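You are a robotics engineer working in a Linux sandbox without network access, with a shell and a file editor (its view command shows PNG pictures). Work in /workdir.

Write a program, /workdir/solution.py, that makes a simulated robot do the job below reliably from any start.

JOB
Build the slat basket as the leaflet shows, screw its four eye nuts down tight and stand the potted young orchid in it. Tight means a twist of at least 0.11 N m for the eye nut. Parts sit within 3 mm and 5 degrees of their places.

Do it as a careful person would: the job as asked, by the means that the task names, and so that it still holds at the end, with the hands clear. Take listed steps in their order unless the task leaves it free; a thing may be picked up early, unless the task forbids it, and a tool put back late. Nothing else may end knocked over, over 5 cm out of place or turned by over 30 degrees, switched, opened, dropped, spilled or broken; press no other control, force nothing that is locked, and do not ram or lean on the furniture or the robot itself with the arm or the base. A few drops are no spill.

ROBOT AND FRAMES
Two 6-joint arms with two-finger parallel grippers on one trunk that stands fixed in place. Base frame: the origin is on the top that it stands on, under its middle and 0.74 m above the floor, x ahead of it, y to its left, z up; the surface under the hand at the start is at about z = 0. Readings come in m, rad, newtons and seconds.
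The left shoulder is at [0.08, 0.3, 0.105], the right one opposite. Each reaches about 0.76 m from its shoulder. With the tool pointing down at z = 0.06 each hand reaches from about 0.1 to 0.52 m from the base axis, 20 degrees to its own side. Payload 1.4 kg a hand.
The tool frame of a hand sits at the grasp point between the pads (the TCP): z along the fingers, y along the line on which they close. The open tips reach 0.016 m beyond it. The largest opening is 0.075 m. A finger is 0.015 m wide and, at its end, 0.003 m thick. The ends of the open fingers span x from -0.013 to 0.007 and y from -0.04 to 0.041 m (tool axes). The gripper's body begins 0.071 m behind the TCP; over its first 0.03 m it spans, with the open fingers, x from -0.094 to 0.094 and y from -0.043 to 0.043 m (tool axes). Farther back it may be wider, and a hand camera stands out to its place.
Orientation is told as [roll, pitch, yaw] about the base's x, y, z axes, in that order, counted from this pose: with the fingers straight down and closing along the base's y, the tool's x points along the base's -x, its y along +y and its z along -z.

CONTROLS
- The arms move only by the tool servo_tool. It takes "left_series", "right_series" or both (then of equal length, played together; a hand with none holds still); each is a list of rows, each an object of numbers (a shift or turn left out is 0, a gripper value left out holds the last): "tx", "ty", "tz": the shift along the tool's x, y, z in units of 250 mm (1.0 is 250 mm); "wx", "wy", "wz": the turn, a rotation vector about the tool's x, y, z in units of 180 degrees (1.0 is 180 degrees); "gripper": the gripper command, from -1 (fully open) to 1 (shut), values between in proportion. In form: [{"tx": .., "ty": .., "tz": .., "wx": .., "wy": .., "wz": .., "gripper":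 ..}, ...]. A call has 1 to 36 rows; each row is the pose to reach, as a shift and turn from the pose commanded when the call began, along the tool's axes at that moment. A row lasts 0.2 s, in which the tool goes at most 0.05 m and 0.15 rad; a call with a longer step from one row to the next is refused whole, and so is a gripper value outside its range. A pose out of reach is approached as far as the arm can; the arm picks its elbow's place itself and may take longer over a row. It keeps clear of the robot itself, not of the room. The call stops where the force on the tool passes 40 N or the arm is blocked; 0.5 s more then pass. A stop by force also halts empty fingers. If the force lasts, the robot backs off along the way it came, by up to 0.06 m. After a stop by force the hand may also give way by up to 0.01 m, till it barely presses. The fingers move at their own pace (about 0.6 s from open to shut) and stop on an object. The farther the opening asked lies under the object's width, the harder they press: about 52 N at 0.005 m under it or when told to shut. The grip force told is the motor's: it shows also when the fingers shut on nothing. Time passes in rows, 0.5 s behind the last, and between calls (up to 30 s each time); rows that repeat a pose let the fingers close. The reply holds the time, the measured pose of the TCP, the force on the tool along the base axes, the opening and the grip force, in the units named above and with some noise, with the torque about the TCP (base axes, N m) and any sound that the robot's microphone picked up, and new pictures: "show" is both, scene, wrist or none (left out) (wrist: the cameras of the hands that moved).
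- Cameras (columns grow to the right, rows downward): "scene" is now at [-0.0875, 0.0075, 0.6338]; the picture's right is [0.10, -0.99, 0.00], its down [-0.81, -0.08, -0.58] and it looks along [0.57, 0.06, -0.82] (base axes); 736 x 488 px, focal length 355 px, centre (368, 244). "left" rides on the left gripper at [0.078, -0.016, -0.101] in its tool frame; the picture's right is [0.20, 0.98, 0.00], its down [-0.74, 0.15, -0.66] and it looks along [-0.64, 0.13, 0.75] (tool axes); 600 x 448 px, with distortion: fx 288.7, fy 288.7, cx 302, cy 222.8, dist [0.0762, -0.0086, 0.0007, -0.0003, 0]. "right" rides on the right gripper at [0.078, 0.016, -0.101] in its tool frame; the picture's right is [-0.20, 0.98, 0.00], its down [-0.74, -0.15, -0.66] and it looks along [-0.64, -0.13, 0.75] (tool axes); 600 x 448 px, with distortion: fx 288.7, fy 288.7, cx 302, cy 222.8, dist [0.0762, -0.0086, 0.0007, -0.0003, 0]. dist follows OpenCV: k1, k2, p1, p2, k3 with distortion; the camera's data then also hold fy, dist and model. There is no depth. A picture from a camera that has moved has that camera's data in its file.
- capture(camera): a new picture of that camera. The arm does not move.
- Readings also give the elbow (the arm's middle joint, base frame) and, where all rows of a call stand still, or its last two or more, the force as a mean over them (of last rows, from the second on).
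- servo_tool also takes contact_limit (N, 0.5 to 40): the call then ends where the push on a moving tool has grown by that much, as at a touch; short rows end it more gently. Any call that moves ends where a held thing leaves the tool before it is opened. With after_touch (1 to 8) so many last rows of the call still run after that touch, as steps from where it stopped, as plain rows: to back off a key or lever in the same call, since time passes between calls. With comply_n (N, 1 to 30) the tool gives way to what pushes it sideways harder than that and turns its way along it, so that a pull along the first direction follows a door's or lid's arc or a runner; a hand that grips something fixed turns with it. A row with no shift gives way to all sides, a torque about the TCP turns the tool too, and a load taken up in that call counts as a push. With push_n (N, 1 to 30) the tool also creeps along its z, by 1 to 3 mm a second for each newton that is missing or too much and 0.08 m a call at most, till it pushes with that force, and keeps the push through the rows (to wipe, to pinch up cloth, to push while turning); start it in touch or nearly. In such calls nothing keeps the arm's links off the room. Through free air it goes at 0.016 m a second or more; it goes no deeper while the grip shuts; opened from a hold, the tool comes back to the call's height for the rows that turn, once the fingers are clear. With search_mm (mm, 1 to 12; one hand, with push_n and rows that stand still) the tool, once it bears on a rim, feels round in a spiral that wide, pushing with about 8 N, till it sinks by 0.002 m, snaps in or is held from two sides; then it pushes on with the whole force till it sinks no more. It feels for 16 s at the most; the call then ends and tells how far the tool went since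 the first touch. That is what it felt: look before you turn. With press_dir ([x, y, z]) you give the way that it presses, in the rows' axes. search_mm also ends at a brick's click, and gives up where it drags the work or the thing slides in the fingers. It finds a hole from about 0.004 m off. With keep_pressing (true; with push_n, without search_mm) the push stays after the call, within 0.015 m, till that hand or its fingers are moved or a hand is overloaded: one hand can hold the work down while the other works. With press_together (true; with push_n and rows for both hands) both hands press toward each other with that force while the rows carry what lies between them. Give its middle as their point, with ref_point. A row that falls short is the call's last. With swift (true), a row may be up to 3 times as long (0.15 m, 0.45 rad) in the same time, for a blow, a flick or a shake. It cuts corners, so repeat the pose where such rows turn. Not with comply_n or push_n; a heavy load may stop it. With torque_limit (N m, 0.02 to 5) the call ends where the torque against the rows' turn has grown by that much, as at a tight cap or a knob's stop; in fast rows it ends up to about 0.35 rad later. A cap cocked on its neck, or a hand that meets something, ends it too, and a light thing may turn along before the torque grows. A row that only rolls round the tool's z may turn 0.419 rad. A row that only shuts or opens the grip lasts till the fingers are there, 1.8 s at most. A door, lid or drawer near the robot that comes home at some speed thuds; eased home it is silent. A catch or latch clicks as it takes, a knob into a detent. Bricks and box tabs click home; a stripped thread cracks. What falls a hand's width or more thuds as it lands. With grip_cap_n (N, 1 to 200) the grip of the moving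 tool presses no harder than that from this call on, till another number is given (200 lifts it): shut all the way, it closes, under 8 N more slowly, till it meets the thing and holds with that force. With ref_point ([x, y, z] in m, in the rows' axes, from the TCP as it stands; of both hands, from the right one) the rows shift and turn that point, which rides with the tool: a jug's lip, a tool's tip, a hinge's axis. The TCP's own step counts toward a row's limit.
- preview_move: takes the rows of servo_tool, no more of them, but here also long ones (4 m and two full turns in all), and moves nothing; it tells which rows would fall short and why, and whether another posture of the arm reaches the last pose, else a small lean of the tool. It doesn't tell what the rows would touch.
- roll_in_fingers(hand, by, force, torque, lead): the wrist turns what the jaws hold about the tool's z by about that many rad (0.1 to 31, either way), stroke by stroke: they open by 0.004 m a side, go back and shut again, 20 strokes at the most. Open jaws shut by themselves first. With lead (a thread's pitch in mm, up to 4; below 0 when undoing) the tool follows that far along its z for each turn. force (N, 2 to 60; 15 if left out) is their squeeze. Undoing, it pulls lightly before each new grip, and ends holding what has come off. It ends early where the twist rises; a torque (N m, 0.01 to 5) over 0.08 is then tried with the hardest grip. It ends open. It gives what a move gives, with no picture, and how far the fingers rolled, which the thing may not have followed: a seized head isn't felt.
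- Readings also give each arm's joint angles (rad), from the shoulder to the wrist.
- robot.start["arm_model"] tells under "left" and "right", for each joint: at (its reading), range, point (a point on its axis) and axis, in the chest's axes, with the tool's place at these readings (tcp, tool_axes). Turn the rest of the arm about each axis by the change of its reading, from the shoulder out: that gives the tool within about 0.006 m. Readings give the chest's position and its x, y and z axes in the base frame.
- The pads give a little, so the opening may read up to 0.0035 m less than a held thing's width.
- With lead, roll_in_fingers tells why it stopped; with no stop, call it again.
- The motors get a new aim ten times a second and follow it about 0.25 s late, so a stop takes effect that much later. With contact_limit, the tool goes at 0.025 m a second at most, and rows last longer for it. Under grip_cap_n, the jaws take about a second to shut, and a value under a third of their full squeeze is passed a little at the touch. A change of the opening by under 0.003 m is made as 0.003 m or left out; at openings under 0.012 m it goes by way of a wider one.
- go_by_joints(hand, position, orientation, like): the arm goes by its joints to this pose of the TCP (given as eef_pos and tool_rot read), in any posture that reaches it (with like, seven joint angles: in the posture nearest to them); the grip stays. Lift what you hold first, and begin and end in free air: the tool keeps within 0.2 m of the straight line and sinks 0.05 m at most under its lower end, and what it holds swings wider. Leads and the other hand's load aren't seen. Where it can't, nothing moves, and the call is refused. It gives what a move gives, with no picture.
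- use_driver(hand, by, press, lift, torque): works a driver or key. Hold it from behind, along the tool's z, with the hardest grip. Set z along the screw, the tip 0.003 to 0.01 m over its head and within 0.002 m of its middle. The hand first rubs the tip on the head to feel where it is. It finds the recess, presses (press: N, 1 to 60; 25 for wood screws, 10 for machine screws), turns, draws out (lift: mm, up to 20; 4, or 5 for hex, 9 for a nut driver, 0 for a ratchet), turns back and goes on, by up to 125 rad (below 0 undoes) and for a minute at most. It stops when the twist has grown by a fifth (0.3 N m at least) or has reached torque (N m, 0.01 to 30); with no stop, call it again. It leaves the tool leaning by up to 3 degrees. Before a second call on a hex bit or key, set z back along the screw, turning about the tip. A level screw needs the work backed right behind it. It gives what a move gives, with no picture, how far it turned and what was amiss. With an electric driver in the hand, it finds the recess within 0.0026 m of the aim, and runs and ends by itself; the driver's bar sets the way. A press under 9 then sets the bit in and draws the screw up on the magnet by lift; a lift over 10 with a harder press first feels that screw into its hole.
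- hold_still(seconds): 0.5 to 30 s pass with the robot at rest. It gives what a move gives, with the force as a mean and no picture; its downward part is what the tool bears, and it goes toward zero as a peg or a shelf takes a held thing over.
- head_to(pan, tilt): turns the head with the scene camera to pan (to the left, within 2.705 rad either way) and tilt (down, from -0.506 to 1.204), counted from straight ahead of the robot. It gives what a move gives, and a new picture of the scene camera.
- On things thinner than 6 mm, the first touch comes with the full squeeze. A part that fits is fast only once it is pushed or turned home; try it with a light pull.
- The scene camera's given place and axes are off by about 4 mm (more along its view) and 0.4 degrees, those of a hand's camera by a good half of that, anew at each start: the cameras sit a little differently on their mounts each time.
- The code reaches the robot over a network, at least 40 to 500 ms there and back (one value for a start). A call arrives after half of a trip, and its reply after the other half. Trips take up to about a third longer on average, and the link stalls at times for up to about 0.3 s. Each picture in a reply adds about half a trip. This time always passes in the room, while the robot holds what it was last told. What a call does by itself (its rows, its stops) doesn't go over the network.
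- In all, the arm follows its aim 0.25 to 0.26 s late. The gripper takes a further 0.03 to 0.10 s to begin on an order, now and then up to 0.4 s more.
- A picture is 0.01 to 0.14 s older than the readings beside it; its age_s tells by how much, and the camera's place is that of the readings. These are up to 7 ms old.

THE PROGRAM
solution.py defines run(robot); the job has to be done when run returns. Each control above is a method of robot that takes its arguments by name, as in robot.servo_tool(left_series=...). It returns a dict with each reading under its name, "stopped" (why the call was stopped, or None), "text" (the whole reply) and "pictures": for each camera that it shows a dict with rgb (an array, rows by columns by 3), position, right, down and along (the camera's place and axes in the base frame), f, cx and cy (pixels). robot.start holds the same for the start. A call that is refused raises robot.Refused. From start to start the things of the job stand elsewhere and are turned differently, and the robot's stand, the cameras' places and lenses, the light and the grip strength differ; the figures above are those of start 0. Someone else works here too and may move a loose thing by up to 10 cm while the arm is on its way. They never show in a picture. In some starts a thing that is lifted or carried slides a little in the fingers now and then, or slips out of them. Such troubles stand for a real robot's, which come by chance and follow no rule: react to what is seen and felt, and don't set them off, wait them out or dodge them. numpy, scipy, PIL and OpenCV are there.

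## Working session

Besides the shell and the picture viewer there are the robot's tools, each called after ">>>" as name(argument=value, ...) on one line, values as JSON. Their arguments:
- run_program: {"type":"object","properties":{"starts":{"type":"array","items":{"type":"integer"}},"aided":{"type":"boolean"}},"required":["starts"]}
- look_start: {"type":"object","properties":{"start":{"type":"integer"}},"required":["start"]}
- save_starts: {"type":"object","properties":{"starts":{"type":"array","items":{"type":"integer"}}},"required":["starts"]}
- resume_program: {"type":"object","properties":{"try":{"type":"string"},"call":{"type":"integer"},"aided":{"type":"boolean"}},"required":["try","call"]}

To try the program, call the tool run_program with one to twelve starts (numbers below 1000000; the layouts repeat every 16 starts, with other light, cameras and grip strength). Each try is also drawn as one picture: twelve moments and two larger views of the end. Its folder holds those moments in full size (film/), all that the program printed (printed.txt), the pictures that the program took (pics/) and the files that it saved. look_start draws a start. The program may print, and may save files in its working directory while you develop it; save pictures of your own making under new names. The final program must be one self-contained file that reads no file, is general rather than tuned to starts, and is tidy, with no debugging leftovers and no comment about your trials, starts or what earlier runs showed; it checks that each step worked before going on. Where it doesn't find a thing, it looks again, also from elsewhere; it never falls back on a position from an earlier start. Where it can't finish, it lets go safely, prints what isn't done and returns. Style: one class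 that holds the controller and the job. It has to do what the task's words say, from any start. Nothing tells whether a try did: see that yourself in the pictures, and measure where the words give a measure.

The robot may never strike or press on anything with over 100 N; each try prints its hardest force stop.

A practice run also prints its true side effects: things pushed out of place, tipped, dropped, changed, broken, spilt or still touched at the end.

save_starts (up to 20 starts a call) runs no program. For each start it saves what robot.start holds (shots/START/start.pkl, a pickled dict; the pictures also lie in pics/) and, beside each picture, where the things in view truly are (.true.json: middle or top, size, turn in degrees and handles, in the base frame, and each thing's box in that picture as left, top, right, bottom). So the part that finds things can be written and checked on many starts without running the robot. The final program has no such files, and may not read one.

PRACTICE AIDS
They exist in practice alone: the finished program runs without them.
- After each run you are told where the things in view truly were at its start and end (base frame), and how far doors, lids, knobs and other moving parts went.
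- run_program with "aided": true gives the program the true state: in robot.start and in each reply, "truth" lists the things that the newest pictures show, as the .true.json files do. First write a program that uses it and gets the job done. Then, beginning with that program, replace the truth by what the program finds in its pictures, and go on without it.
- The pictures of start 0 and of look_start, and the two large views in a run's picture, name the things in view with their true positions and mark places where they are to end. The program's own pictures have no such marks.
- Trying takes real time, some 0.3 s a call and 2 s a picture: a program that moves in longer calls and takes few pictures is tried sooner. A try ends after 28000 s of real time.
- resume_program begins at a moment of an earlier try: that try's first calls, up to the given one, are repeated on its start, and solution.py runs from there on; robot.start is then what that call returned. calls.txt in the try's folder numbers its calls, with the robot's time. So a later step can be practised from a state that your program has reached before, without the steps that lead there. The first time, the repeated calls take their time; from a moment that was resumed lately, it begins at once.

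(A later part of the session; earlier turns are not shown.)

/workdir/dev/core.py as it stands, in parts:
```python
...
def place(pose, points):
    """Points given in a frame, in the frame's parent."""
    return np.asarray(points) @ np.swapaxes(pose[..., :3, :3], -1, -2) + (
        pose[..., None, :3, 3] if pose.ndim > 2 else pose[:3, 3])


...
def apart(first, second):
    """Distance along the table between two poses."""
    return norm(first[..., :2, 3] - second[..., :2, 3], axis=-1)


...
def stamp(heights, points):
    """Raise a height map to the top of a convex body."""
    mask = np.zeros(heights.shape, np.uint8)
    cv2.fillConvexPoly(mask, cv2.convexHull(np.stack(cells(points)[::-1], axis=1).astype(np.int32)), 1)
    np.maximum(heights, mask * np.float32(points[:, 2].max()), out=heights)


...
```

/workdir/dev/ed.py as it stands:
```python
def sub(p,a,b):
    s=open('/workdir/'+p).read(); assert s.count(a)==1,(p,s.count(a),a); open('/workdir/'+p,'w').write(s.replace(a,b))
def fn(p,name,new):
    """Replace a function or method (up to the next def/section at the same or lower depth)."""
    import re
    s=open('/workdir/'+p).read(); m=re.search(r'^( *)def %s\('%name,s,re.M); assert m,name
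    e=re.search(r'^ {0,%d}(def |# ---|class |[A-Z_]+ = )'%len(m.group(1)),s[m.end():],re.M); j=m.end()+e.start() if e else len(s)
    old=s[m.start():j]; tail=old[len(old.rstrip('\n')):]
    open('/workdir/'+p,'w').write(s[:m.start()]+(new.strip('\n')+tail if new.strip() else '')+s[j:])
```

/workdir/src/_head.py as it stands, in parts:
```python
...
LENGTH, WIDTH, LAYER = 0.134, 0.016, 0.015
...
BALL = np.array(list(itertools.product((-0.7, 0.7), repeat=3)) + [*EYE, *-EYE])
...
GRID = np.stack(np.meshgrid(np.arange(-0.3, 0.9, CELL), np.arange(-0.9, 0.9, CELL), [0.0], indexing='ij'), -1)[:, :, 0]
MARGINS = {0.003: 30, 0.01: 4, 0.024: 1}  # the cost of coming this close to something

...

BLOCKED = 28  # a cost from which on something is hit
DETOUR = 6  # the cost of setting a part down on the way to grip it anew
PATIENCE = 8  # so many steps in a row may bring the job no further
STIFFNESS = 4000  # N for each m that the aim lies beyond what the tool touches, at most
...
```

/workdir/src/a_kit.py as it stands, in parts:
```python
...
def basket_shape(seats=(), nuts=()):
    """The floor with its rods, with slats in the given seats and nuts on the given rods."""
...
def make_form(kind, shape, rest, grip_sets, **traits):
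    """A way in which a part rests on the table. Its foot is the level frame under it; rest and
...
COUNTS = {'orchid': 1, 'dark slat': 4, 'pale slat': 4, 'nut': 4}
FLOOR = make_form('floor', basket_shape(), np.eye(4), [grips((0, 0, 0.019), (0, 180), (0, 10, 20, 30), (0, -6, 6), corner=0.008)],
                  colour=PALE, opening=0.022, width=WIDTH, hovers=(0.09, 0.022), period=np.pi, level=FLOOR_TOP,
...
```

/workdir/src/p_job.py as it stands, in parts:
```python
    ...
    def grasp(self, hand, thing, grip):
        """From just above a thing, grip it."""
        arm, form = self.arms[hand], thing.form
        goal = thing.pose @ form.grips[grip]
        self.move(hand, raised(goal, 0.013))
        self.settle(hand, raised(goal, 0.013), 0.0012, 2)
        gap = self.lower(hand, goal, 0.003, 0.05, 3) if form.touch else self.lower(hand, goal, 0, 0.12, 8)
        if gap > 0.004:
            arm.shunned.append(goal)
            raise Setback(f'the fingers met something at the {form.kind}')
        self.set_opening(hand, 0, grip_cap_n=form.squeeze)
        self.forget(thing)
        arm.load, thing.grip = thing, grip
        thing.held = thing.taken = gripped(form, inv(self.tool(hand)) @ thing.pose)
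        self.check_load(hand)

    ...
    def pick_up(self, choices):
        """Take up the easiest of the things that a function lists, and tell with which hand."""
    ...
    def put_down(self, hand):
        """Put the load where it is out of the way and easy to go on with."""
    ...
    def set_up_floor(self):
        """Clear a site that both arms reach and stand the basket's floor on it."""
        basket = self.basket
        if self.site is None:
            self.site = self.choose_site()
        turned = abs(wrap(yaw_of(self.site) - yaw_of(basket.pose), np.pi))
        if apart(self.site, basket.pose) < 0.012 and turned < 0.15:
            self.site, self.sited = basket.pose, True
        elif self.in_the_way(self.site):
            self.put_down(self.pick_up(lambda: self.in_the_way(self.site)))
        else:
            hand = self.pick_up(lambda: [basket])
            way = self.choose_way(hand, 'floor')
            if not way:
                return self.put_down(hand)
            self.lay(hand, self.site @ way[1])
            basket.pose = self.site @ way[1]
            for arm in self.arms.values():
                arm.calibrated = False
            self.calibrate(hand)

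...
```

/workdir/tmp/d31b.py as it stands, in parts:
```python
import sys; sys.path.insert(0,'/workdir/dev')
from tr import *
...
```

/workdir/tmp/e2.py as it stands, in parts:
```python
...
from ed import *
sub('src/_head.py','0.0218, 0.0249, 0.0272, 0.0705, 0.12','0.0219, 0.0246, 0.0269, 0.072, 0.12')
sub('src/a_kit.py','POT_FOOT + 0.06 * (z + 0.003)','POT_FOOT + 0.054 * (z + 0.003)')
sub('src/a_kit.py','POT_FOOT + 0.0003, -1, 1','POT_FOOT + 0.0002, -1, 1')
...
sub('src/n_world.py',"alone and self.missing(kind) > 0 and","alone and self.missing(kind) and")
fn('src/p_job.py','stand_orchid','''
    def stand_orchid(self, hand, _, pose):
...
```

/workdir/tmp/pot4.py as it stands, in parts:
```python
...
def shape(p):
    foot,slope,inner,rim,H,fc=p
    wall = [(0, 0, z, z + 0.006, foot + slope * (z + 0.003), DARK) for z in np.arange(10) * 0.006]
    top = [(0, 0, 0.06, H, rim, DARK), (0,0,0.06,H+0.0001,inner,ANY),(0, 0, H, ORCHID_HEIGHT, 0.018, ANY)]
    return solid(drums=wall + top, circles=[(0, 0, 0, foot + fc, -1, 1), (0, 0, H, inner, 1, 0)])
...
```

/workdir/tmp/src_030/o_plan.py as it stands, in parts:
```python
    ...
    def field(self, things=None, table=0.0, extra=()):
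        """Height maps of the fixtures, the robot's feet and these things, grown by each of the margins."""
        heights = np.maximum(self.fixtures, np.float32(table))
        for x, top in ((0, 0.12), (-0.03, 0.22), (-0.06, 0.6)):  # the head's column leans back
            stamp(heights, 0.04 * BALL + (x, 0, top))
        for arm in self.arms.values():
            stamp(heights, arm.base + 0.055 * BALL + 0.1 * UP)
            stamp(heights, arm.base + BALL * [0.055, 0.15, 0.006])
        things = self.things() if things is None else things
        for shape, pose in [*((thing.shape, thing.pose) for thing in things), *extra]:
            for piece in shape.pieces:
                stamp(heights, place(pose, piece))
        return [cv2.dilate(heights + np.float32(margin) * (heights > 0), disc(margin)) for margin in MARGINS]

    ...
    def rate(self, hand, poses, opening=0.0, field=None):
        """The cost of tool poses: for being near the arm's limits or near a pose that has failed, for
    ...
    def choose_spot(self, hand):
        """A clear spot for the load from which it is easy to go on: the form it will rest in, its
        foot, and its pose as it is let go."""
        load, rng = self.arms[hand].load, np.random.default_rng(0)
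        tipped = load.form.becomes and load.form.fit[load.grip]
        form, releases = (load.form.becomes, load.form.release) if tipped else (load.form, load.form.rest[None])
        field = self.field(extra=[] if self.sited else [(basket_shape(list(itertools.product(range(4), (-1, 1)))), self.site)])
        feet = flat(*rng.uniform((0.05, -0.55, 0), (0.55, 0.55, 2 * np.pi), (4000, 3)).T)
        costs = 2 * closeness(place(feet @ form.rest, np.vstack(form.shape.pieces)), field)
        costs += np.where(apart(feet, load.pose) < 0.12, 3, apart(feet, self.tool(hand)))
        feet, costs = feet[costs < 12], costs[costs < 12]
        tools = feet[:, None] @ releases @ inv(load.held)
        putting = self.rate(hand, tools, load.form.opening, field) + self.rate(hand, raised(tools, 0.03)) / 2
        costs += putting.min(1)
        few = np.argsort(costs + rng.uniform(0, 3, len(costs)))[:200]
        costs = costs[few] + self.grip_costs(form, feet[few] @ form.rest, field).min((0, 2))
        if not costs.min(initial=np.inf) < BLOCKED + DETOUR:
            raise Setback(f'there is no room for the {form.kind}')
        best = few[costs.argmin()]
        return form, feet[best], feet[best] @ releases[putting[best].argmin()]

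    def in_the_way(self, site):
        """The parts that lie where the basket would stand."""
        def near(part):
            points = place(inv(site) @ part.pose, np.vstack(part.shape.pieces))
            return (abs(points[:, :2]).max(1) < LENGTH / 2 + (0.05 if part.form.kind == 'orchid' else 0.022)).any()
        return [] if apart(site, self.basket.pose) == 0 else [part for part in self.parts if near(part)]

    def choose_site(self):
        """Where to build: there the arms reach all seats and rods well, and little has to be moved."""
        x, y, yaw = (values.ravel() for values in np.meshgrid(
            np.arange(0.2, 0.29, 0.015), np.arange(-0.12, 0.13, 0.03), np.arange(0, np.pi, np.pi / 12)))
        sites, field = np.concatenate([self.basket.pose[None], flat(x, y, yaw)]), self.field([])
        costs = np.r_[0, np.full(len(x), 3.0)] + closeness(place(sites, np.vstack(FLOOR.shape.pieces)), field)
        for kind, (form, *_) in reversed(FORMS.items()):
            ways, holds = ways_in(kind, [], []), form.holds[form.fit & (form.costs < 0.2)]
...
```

View /workdir/tmp/o.png

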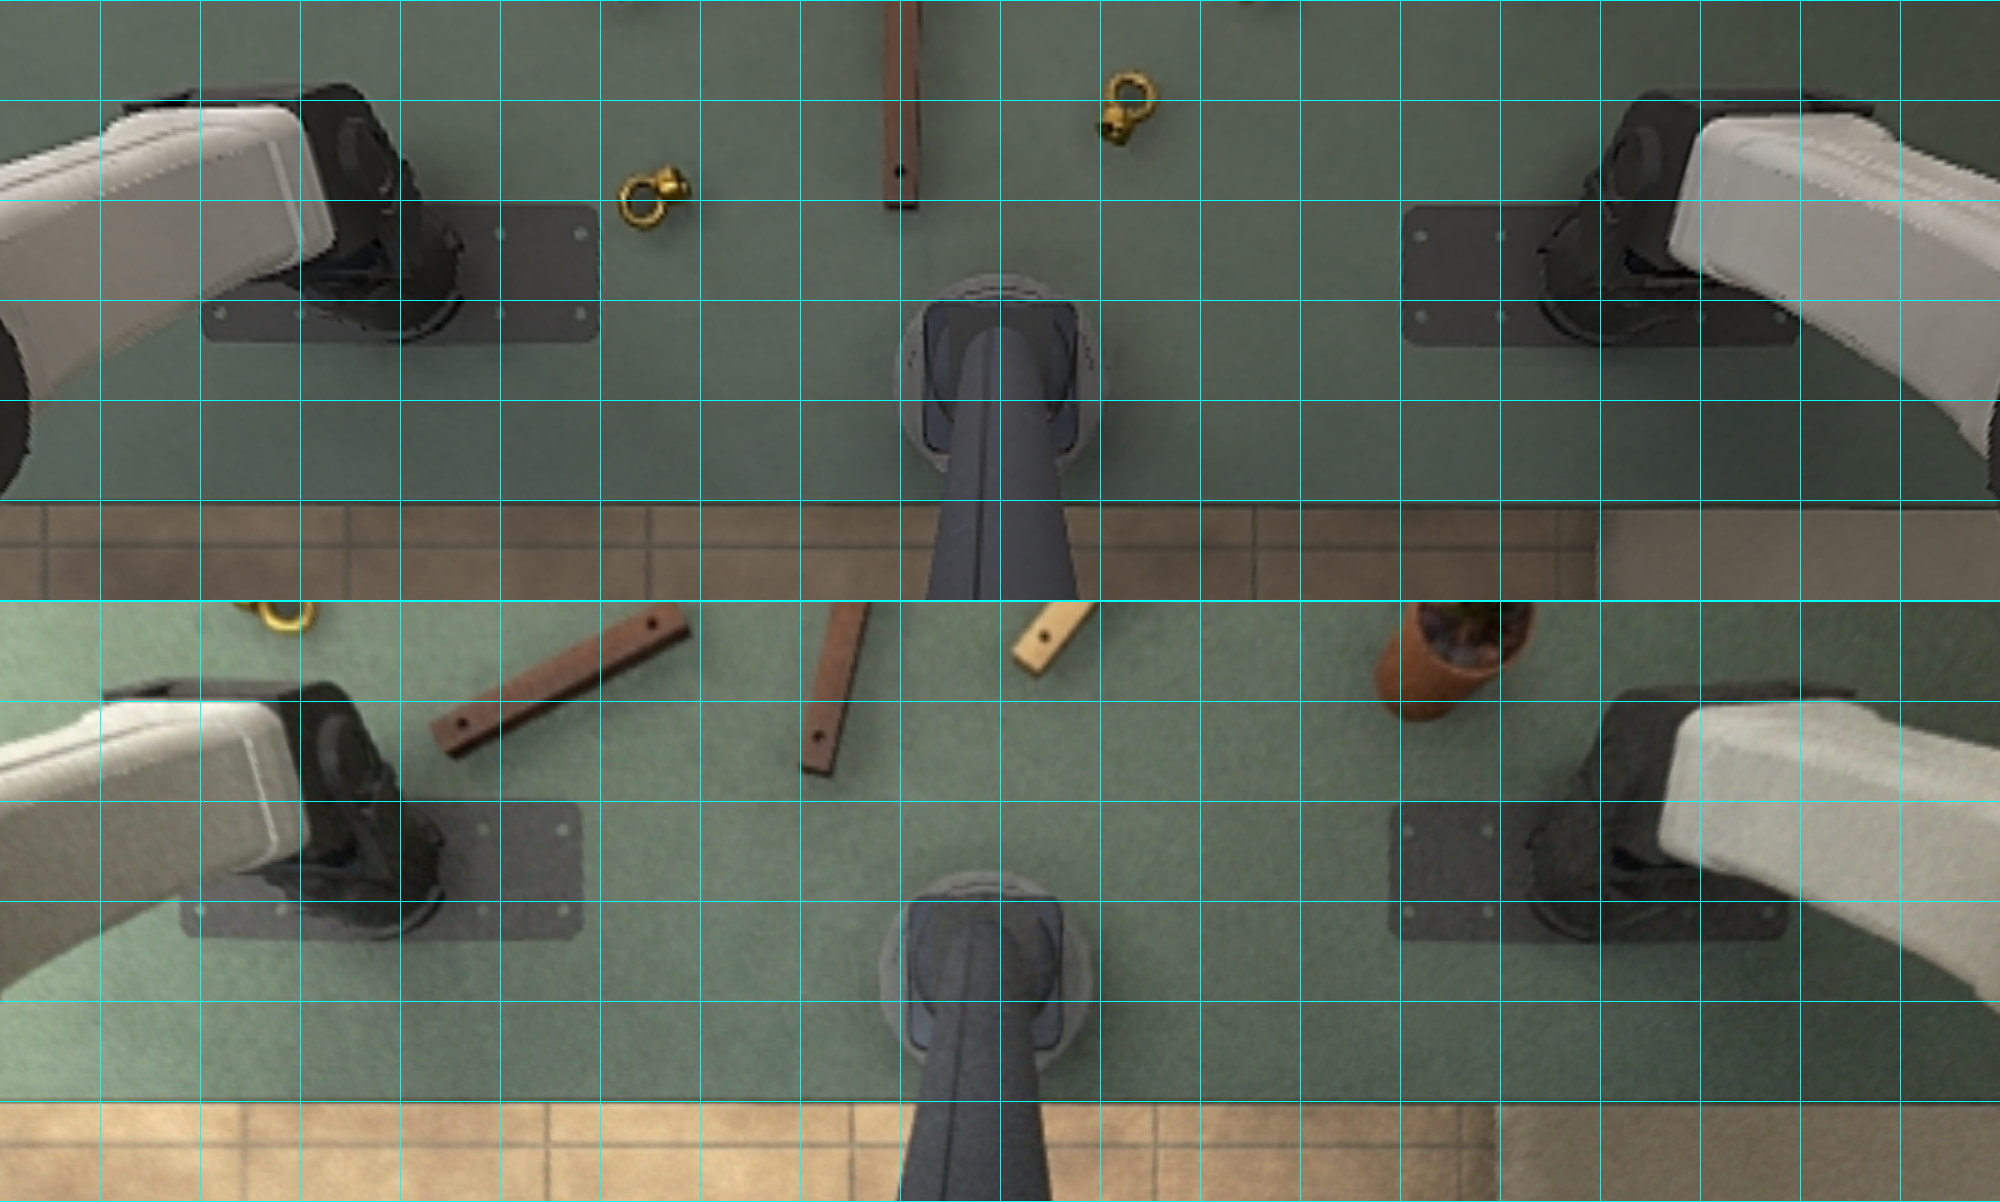

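```bash
cd /workdir; cat tmp/bench.txt; W=230 tmp/lg 034_start28 3 20 all | grep -v -e 'choose' -e 'parts \[' | head -48; echo; W=330 tmp/lg 034_start30 8 13 all | grep -v -e 'parts \['; echo;  W=200 tmp/lg 034_start28 392 408 | grep -v -e 'parts \['
```

```text
   3    9.2  > find_basket view
   3    9.2  < find_basket (356.7,52.9,0.0 y-91 t0) cpu 2.6
   3    9.2 > set_up_floor
   3    9.2  > calibrate right
   4   34.4   . R 13  (302.1,27.0,146.3 y-156 t39) F [0.3, -0.6, 0.7] Tz 0.01 w 0.0752 
   4   34.4   sight floor n447 e0.94 c0.95 s0.5(359.8,51.7,-0.4 y-90 t0) moved [ 3.2 -1.1 -0.4] TRUE d(3.8,1.7) z49.0 yaw-91 tilt0
   5   38.1   . R 9  (375.3,43.1,144.6 y153 t20) F [-0.8, -0.5, -0.8] Tz -0.01 w 0.0752 
   5   38.1   sight floor n442 e0.89 c0.95 s0.9(354.6,48.6,-0.6 y-90 t0) moved [-3.5 -1.1 -0.6] TRUE d(-1.4,-1.4) z49.0 yaw-91 tilt0
   6   41.3   . R 6  (303.0,79.5,145.0 y153 t39) F [1.2, 1.5, 0.8] Tz -0.01 w 0.0752 
   6   41.3   sight floor n444 e0.91 c0.94 s2.8(357.7,50.0,2.6 y-91 t0) moved [ 1.4 -0.3  2.6] TRUE d(1.7,-0.0) z49.0 yaw-91 tilt0
   7   46.6   . R 18  (367.6,-5.6,143.7 y-79 t26) F [0.0, 0.9, 0.0] Tz -0.02 w 0.0752 
   7   46.6   sight floor n488 e0.87 c0.90 s1.9(359.6,48.2,0.1 y-91 t0) moved [ 2.8 -3.   0.1] TRUE d(3.6,-1.8) z49.0 yaw-91 tilt0
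   8   49.9   . R 8  (341.9,-5.2,145.2 y-104 t39) F [-0.1, 0.8, 0.0] Tz -0.01 w 0.0752 
   8   49.9   sight floor n471 e0.87 c0.89 s0.5(356.6,49.9,-0.8 y-91 t0) moved [-0.1 -0.5 -0.8] TRUE d(0.6,-0.1) z49.0 yaw-91 tilt0
   8   49.9  > take right nut~(265.1,40.6,10.1 y-120 t77) 1
   9   55.5   . R 19  (243.2,52.6,50.5 y-30 t33) F [-0.6, -0.8, 0.1] Tz 0.02 w 0.0448 
   9   55.5   sight nut n120 e0.87 c0.98 s2.3(263.7,39.0,11.8 y-123 t77) moved [-1.4 -1.6  1.7] TRUE d(0.8,1.8) z6.0 yaw-124 tilt103
   9   55.5   > grasp right nut~(263.7,39.0,11.8 y-123 t77) 1
  10   58.9    . R 3  (241.7,53.5,34.4 y-33 t33) F [0.4, -1.1, 0.0] Tz 0.03 w 0.0448 
  10   58.9    > lower right (242.5,52.9,20.7 y-33 t33) 0.0030 0.0500 3
  11   60.9     . R 8 {'contact_limit': 3} (242.2,53.1,25.1 y-33 t33) F [-1.4, -0.9, 0.0] Tz -0.01 w 0.0448 ["stopped in row 7 (right hand): the force on the tool changed by as much as was asked; the commanded pose now lies on the
  12   62.0     . R 4 {'contact_limit': 3} (242.4,53.2,25.3 y-33 t33) F [0.3, -1.1, 0.6] Tz 0.05 w 0.0448 ["stopped in row 3 (right hand): the force on the tool changed by as much as was asked; the commanded pose now lies on the r
  12   62.0    < lower 0.0046 cpu 0.0
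  12   62.0    !! Setback the fingers met something at the nut
  12   62.0 > survey
  13   67.8   . R 25  (312.6,-295.3,494.0 y-177 t85) F [0.3, 0.6, -0.8] Tz -0.03 w 0.0448 
  14   68.8  > find_basket view
  14   68.8  < find_basket (356.6,52.9,0.0 y-91 t0) cpu 0.7
  14   68.8 > set_up_floor
  14   68.8  > take right nut~(263.7,39.0,11.8 y-123 t77) 17
  15   79.4   . R 23  (245.9,50.2,50.7 y-33 t0) F [-0.3, -0.2, 0.7] Tz -0.02 w 0.0448 
  15   79.4   sight nut n135 e0.83 c0.97 s1.8(262.8,40.4,11.0 y-123 t77) moved [-0.9  1.4 -0.8] TRUE d(-0.1,3.2) z6.0 yaw-124 tilt103
  15   79.4   > grasp right nut~(262.8,40.4,11.0 y-123 t77) 17
  16   84.1    . R 3  (244.5,52.0,32.0 y-33 t0) F [0.2, -0.1, -0.2] Tz 0.06 w 0.0448 
  16   84.1    > lower right (244.5,52.4,19.6 y-33 t0) 0.0030 0.0500 3
  17   86.1     . R 7 {'contact_limit': 3} (245.3,52.8,18.3 y-33 t0) F [0.0, 1.2, 1.0] Tz -0.02 w 0.0448 
  17   86.1    < lower -0.0013 cpu 0.0
  18   87.7    . R 3 {'grip_cap_n': 200} (244.8,52.5,18.2 y-33 t0) F [0.2, -0.2, 2.3] Tz -0.02 w 0.0252 
  19   88.9   . R 3  (244.8,52.3,48.4 y-33 t0) F [0.0, -0.1, -0.9] Tz 0.02 w 0.0252 
  19   88.9   sight_load True [-0.9 -0.  -0.2] [-2.1 -1.4  0.2]
  19   88.9  < take True cpu 4.7
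  19   88.9  > put_down right
  19   88.9   > lay right (431.5,-308.4,10.1 y-14 t77)
  20   98.2    . R 36  (429.7,-327.5,141.7 y76 t1) F [-0.4, -1.1, -1.2] Tz 0.0 w 0.0252 

   8   52.9   . L 8  (309.9,-18.0,145.7 y99 t39) F [-0.1, -1.0, -0.1] Tz 0.01 w 0.075 
   8   52.9   sight floor n475 e0.89 c0.89 s1.9(325.3,-74.9,-1.6 y96 t0) moved [ 0.1  1.4 -1.6] TRUE d(0.3,4.1) z49.0 yaw-84 tilt0
   8   52.9  > choose_grip [nut~(181.9,-87.6,10.1 y-140 t77)]
   8   52.9  < choose_grip [left nut~(181.9,-87.6,10.1 y-140 t77) 0] cpu 0.0
   8   52.9  > take left nut~(181.9,-87.6,10.1 y-140 t77) 0
   9   57.4   . L 14  (163.1,-66.4,48.5 y130 t47) F [-0.2, -0.2, -0.2] Tz 0.02 w 0.0451 
   9   57.4   sight nut n119 e0.68 c0.95 s5.3(181.0,-88.3,13.2 y-140 t77) moved [-1.  -0.7  3.1] TRUE d(-6.4,0.4) z6.0 yaw-140 tilt103
   9   57.4   > grasp left nut~(181.0,-88.3,13.2 y-140 t77) 0
  10   61.1    . L 2  (163.1,-66.9,40.6 y130 t47) F [0.3, -0.4, 1.3] Tz -0.01 w 0.0451 ["left hand out of reach, approached as far as the arm can: row 1 (row 1: the arm would meet the robot's body; short by 0.006 m and 0.0 rad)"]
  10   61.1    !! Setback the arm was stopped on its way
  10   61.1 > survey
  11   65.6   . L 18  (307.6,298.5,492.5 y-179 t85) F [-0.3, -0.4, 1.7] Tz 0.06 w 0.0451 
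  12   66.8  > find_basket view
  12   66.8  < find_basket (318.7,-77.4,0.0 y96 t0) cpu 0.7
  12   66.8 > set_up_floor
  12   66.8  > choose_grip [nut~(181.0,-88.3,13.2 y-140 t77)]
  12   66.8  < choose_grip [right nut~(181.0,-88.3,13.2 y-140 t77) 1] cpu 0.1
  12   66.8  > calibrate right
  13   77.0   . R 13  (336.1,-89.6,144.4 y144 t20) F [-0.2, 0.3, 0.2] Tz 0.02 w 0.075 
  13   77.0   sight floor n448 e0.87 c0.93 s2.8(321.7,-74.3,3.2 y98 t2) moved [3.  3.1 3.2] TRUE d(-3.3,4.7) z49.0 yaw-84 tilt0

 401 1028.7 > add nut
 401 1028.7  > choose_grip [nut~(270.1,-69.3,10.1 y170 t77)]
 401 1028.7  < choose_grip [left nut~(270.1,-69.3,10.1 y170 t77) 6] cpu 0.0
 401 1028.7  > take left nut~(270.1,-69.3,10.1 y170 t77) 6
 402 1034.3   sight nut None moved [0. 0. 0.] TRUE d(1.2,3.3) z6.0 yaw171 tilt103
 402 1034.3   !! Setback the nut is not where it was seen
 402 1034.3 > survey
 404 1041.6  > find_basket view
 404 1041.6  < find_basket (203.5,29.5,0.0 y-157 t0) cpu 0.5
 404 1041.6 > add nut
 404 1041.6  > choose_grip [nut~(269.6,-70.4,10.1 y170 t77)]
 404 1041.6  < choose_grip [left nut~(269.6,-70.4,10.1 y170 t77) 6] cpu 0.0
 404 1041.6  > take left nut~(269.6,-70.4,10.1 y170 t77) 6
 405 1049.5   sight nut n26 e0.73 c0.95 s0.2(268.5,-67.2,9.9 y170 t77) moved [-1.1  3.2 -0.2] TRUE d(-0.3,5.4) z6.0 yaw171 tilt103
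 405 1049.5   > grasp left nut~(268.5,-67.2,9.9 y170 t77) 6
 406 1052.4    > lower left (274.3,-45.8,18.1 y80 t8) 0.0030 0.0500 3
 408 1055.5    < lower 0.0030 cpu 0.0
```

```bash
cd /workdir/dev; cat > ../tmp/e4.py <<'E'
import sys; sys.path.insert(0,'/workdir/dev')
from ed import *
sub('src/_head.py','MARGINS = {0.003: 30, 0.01: 4, 0.024: 1}','MARGINS = {0.003: 60, 0.01: 7, 0.024: 1}')
sub('src/_head.py','BLOCKED = 28','BLOCKED = 45')
sub('src/_head.py','PATIENCE = 8 ','PATIENCE = 14 ')
sub('src/o_plan.py','''            stamp(heights, 0.04 * BALL + (x, 0, top))
''','''            stamp(heights, 0.055 * BALL + (x, 0, top))
''')
sub('src/o_plan.py','''stamp(heights, arm.base + BALL * [0.055, 0.15, 0.006])''','''stamp(heights, arm.base + np.sign(BALL) * [0.035, 0.1, 0.003])''')
sub('src/a_kit.py',"FLOOR = make_form(","BUILT = basket_shape(list(itertools.product(range(4), (-1, 1))), range(4))\nFLOOR = make_form(")
sub('src/o_plan.py',"field = self.field(extra=[] if self.sited else [(basket_shape(list(itertools.product(range(4), (-1, 1)))), self.site)])","field = self.field(extra=[(BUILT, self.site)])")
fn('src/o_plan.py','in_the_way','''
    def in_the_way(self, site):
        """The parts that lie where the basket would stand, or that its walls would make hard to grip."""
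        fields = self.field([], extra=[(BUILT, site)]), self.field([])

        def hindrance(part):
            form, points = part.form, place(inv(site) @ part.pose, np.vstack(part.shape.pieces))
            if (abs(points[:, :2]).max(1) < LENGTH / 2 + 0.022).any():
                return apart(site, self.basket.pose) > 0
            walled, free = (min((self.rate(hand, part.pose @ form.grips, form.opening, field) + form.costs + DETOUR * ~form.fit).min()
                                for hand in HANDS) for field in fields)
            return walled > free + DETOUR + 1
        return [part for part in self.parts if apart(part.pose, site) < 0.22 and hindrance(part)]
''')
sub('src/p_job.py','''        if apart(self.site, basket.pose) < 0.012 and turned < 0.15:
            self.site, self.sited = basket.pose, True
        elif self.in_the_way(self.site):
            self.put_down(self.pick_up(lambda: self.in_the_way(self.site)))
''','''        if apart(self.site, basket.pose) < 0.012 and turned < 0.15:
            self.site, self.sited = basket.pose, True
        elif self.in_the_way(self.site):
            self.put_down(self.pick_up(lambda: self.in_the_way(self.site)))
''')
sub('src/p_job.py',"        if gap > 0.004:\n            arm.shunned.append(goal)","        if gap > (0.006 if form.touch else 0.004):\n            arm.shunned.append(goal)")
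E
python3 ../tmp/e4.py; sleep 120; cat ../tmp/bench.txt
```

```text
(no output)
```

```bash
cd /workdir/dev; cat > ../tmp/e5.py <<'E'
import sys; sys.path.insert(0,'/workdir/dev')
from ed import *
sub('src/o_plan.py','''            if (abs(points[:, :2]).max(1) < LENGTH / 2 + 0.022).any():
                return apart(site, self.basket.pose) > 0
''','')
sub('src/o_plan.py',"            return walled > free + DETOUR + 1\n","            return (abs(points[:, :2]).max(1) < LENGTH / 2 + 0.022).any() or walled > free + DETOUR + 1\n")
sub('src/p_job.py','''        if apart(self.site, basket.pose) < 0.012 and turned < 0.15:
            self.site, self.sited = basket.pose, True
        elif self.in_the_way(self.site):
            self.put_down(self.pick_up(lambda: self.in_the_way(self.site)))
''','''        if self.in_the_way(self.site):
            self.put_down(self.pick_up(lambda: self.in_the_way(self.site)))
        elif apart(self.site, basket.pose) < 0.012 and turned < 0.15:
            self.site, self.sited = basket.pose, True
''')
E
python3 ../tmp/e5.py; for i in $(seq 50); do [ -s ../tmp/bench.txt ] && break; sleep 10; done; cat ../tmp/bench.txt
```

```text
floor ok 95 1.28#13 1.35#29 1.37#93 1.42#26 1.43#42 1.43#45 1.45#35 1.46#83 1.47#58 1.47#61 median 1.67
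floor turned 32 1.29#10 1.27#42 1.26#51 1.21#26 1.20#67 1.19#90 1.18#3 1.17#17 1.16#93 1.16#77 median 1.15
floor false 1 1.15#57 median 1.15
floor miss 1 [(90, 0, 0)] median 0.00
orchid ok 84 1.64#32 1.65#55 1.66#0 1.69#80 1.70#16 1.70#23 1.71#71 1.72#29 1.72#48 1.72#64 median 1.85
dark slat ok 338 1.45#43 1.45#83 1.46#39 1.50#47 1.57#7 1.60#8 1.60#14 1.62#36 1.64#73 1.65#12 median 1.84
dark slat miss 6 [(15, 0.525, 0.267), (31, 0.525, 0.267), (57, 0.463, 0.366), (63, 0.525, 0.267), (79, 0.525, 0.267), (95, 0.525, 0.267)] median 0.79
pale slat ok 342 1.35#0 1.46#31 1.51#60 1.60#8 1.70#79 1.77#90 1.77#90 1.78#63 1.78#88 1.79#11 median 1.94
pale slat false 35 1.79#19 1.55#32 1.54#87 1.54#32 1.48#82 1.47#46 1.47#16 1.46#94 1.46#82 1.46#50 median 1.42
pale slat miss 11 [(0, 0.43, -0.075), (1, 0.464, -0.088), (16, 0.373, -0.075), (16, 0.43, -0.075), (19, 0.493, -0.147), (32, 0.373, -0.075), (32, 0.43, -0.075), (48, 0.43, -0.075), (64, 0.373, -0.075), (80, 0.373, -0.075), (80, 0.43, -0.075)] median 0.35
nut ok 357 1.45#91 1.48#75 1.49#11 1.49#41 1.51#25 1.52#57 1.52#69 1.53#73 1.58#71 1.59#9 median 1.92
nut false 8 1.63#89 1.53#87 1.51#50 1.46#66 1.43#59 1.34#43 1.28#27 1.16#39 median 1.46
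nut miss 1 [(89, 0.455, 0.134)] median 0.59

real	9m39.467s
user	17m46.395s
sys	0m27.706s
```

```bash
cd /workdir; ls; wc -l src/*.py; cat solution.py; cat dev/tr.py
```

```text
dev
old_src
pics
runs
shots
solution.py
src
start0
tmp
   61 src/_head.py
  237 src/a_geometry.py
  152 src/a_kit.py
  317 src/b_vision.py
  191 src/m_arm.py
  174 src/n_world.py
  179 src/o_plan.py
  377 src/p_job.py
 1688 total
import sys; sys.path.insert(0,'/workdir/dev')
def run(robot):
    from tr import go
    go(robot,2600)
"""Tracing harness for development tries."""
from exp import watchdog, quiet, readlog
from dbg import *
import core, sys, time, traceback, functools
ALLF=[f for fs in FORMS.values() for f in fs]+[FLOOR]
class Pk(pickle.Pickler):
    def persistent_id(s,o):
        for k,f in enumerate(ALLF):
            if o is f: return ('f',k)
            if o is f.shape: return ('s',k)
class Up(pickle.Unpickler):
    def persistent_load(s,p): return ALLF[p[1]] if p[0]=='f' else ALLF[p[1]].shape
def ps(P):
    return '(%.1f,%.1f,%.1f y%.0f t%.0f)'%(*(P[:3,3]*1000),np.degrees(yaw_of(P)),np.degrees(np.arccos(np.clip(abs(P[2,2]),0,1))))
def br(a):
    if isinstance(a,np.ndarray) and a.shape==(4,4): return ps(a)
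    if isinstance(a,SimpleNamespace):
        if hasattr(a,'form'): return a.form.kind+('~' if a.form.becomes else '')+(ps(a.pose) if a.pose is not None else '')
        if hasattr(a,'edges') and hasattr(a,'pose'): return show(a)+ps(a.pose)
        if hasattr(a,'rgb'): return 'view'
        return getattr(a,'kind','ns')
    if isinstance(a,(tuple,list)): return '['+' '.join(map(br,a))[:400]+']'
    if isinstance(a,(float,np.floating)): return '%.4f'%a
    if isinstance(a,np.ndarray): return str(a.round(4).ravel()[:6])
    if callable(a): return 'fn'
    return str(a)
class T(BasketBuilder):
    n=0; idle=0; depth=0; truth=None; notes=()
    def p(s,*a): print('%4d %6.1f'%(s.n,s.reply['time_s']),' '*s.depth+' '.join(map(str,a)))
    def call(s,control,**kw):
        r=super().call(control,**kw); s.n+=1
        if r.get('truth'): s.truth=r['truth']
        slim={k:v for k,v in r.items() if k not in('pictures','text','arm_model')}
        with open('log.pkl','ab') as f: pickle.dump((s.n,control,{k:v for k,v in kw.items() if 'series' not in k},slim),f)
        h=next((h for h in HANDS if h+'_series' in kw),None)
        if h:
            std=('time_s','left_','right_','chest','head pan')
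            ex=[l[:160] for l in r['text'].split('\n') if l and not l.startswith(std) and 'joints allow' not in l and 'picture' not in l and 'stops so far' not in l]
            rows=kw[h+'_series']
            s.p('.',h[0].upper(),len(rows),{k:v for k,v in kw.items() if 'series' not in k and k!='show'} or '',ps(s.tool(h)),'F',r[h+'_force'],'Tz',r[h+'_wrist_torque'][2],'w',r[h+'_grip_width'],ex or '')
        return r
    def shot(s,view,items,text):
        cv2.imwrite('v%04d_%s.jpg'%(s.n,text.split()[0]),draw(view,items,scale=1.5,text='%d %s'%(s.n,text)),[1,85])
    def true_near(s,kind,pose):
        if not s.truth: return ''
        key={'nut':'eye nut'}.get(kind,kind); c=place(pose,[0,0,0.0183 if kind=='nut' else 0])
        T_=[t for t in s.truth if key in t['name']]
        if not T_: return ''
        t=min(T_,key=lambda t:norm(c[:2]-t['centre'][:2]))
        return 'TRUE d(%.1f,%.1f) z%.1f yaw%.0f tilt%.0f'%(*(1000*(c[:2]-t['centre'][:2])),1000*t['centre'][2],t['yaw'],t['tilt'])
    def sight(s,view,thing,*a,**k):
        fit=super().sight(view,thing,*a,**k); P=fit.pose if fit else thing.pose
        s.p('sight',thing.form.kind,br(fit),'moved',(offset(thing.pose,P)[3:]*1000).round(1),s.true_near(thing.form.kind,P))
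        load=s.arms[view.hand].load
        s.shot(view,[(thing.shape,P)]+([(load.shape,view.tool@load.held)] if load else []),thing.form.kind.split()[-1]+' '+show(fit)); return fit
    def sight_load(s,view):
        load=s.arms[view.hand].load; old=load.held; ok=super().sight_load(view); e=offset(old,load.held)
        s.p('sight_load',bool(ok),np.degrees(e[:3]).round(1),(e[3:]*1000).round(1))
        s.shot(view,[(load.shape,view.tool@load.held)],'load %s'%bool(ok)); return ok
    def find_parts(s,view,*a,**k):
        op=view.open.copy(); r=super().find_parts(view,*a,**k); view=SimpleNamespace(**{**view.__dict__,'open':op})
        s.p('parts',[br(p)+'%.2f'%getattr(p,'merit',0) for p in s.parts],'missing',[s.missing(k) for k in COUNTS])
        s.shot(view,[(t.shape,t.pose) for t in s.things()],'parts'); return r
    def look(s,hand):
        v=super().look(hand); pic=s.reply['pictures'][hand]
        with open('lk%04d.pkl'%s.n,'wb') as f: Pk(f).dump(({k:({a:b for a,b in x.items() if a not in('pictures','truth')} if k=='reply' else x) for k,x in s.__dict__.items() if k not in('robot','fixtures')},hand,{**pic,'rgb':cv2.imencode('.png',np.asarray(pic['rgb']),[16,1])[1]}))
        return v
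    def turned_over(s,view,thing):
        if 'slat' in thing.form.kind: s.p('holes',holes_show(view,thing.pose))
        return super().turned_over(view,thing)
    def dump(s):
        with open('st%04d.pkl'%s.n,'wb') as f: Pk(f).dump({k:({a:b for a,b in v.items() if a!='pictures'} if k=='reply' else v) for k,v in s.__dict__.items() if k!='robot'})
def traced(name):
    f=getattr(BasketBuilder,name)
    @functools.wraps(f)
    def g(s,*a,**k):
        if name in STEP: s.dump()
        s.p('>',name,*map(br,a)); s.depth+=1; t0=time.process_time()
        try: r=f(s,*a,**k)
        except Exception as e:
            if not getattr(e,'told',0):
                e.told=1; s.p('!!',type(e).__name__,str(e)[:300]); s.notes+=('%d %s: %s'%(s.n,name,str(e)[:90]),)
                if not isinstance(e,Setback): traceback.print_exc(file=sys.stdout)
            raise
        finally: s.depth-=1
        if r is not None: s.p('<',name,br(r),'cpu %.1f'%(time.process_time()-t0))
        return r
    setattr(T,name,g)
STEP=('resume_nut','set_up_floor','add','survey','put_down')
for name in STEP+('calibrate','search','take','grasp','lay','choose_site','choose_grip','choose_way','choose_spot','compare','onto_rods','thread_slat','screw','stand_orchid','lower','park','gauge','inspect','find_basket'):
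    if hasattr(BasketBuilder,name): traced(name)
def go(robot,limit=4000,resume=None,cls=None,hack=None):
    watchdog(limit); real=sys.stdout; quiet(); t0=time.time(); cls=cls or T
    if resume:
        s=cls.__new__(cls); s.__dict__.update(Up(open('/workdir/runs/'+resume,'rb')).load()); s.robot=robot; s.reply={**s.reply,**robot.start,'pictures':{}}; s.notes=()
        s.basket.__dict__.setdefault('loose',False)
    else: s=cls(robot)
    if hack: hack(s)
    try: s.build()
    except BaseException: traceback.print_exc(file=sys.stdout); s.notes+=(traceback.format_exc()[-300:],)
    sys.stdout=real; print('calls',s.n,'sim %.0f real %.0f'%(s.reply['time_s'],time.time()-t0),'left',s.unused); print('\n'.join(s.notes[:12]))
def state(f):
    s=BasketBuilder.__new__(BasketBuilder); s.__dict__.update(Up(open(f,'rb')).load()); return s
def view_at(run,n,later=False):
    """State at the step that holds call n (arm errors from the next dump), and that call's view."""
    import glob
    d=glob.glob('/workdir/runs/%s*'%run)[0]; L=readlog(d+'/log.pkl'); S=sorted(glob.glob(d+'/st*.pkl')); at=[int(f[-8:-4]) for f in S]
    k=max(i for i,a in enumerate(at) if a<n); s=state(S[k]); nx=state(S[min(k+1,len(S)-1)])
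    for h in HANDS:
        s.arms[h]=nx.arms[h]; s.arms[h].__dict__.setdefault('shift',np.zeros(3)); s.arms[h].__dict__.setdefault('shunned',[]); s.arms[h].load=None
    P=[f for f in sorted(glob.glob(d+'/pics/*.png'),key=lambda f:int(os.path.basename(f).split('_')[0])) if not os.path.basename(f).startswith('000')]
    C=[e for e in L if e[1] in('head_to','capture') or e[2].get('show')=='wrist']
    i=[e[0] for e in C].index(n); cam=P[i].split('_')[-1][:-4]; pic=load(P[i]); s.reply={**C[i][3],'pictures':{cam:pic}}
    if cam=='scene':
        v=make_view(pic,picture_pose(pic)); s.hide_robot(v)
    else: v=s.look(cam)
    return s,v

def look_at(run,n):
    """State just before the look at call n, and that view."""
    import glob
    d,hand,pic=Up(open(glob.glob('/workdir/runs/%s*/lk%04d.pkl'%(run,n))[0],'rb')).load(); s=BasketBuilder.__new__(BasketBuilder); s.__dict__.update(d)
    s.reply['pictures']={hand:{**pic,'rgb':cv2.imdecode(pic['rgb'],1)}}; return s,s.look(hand)
```

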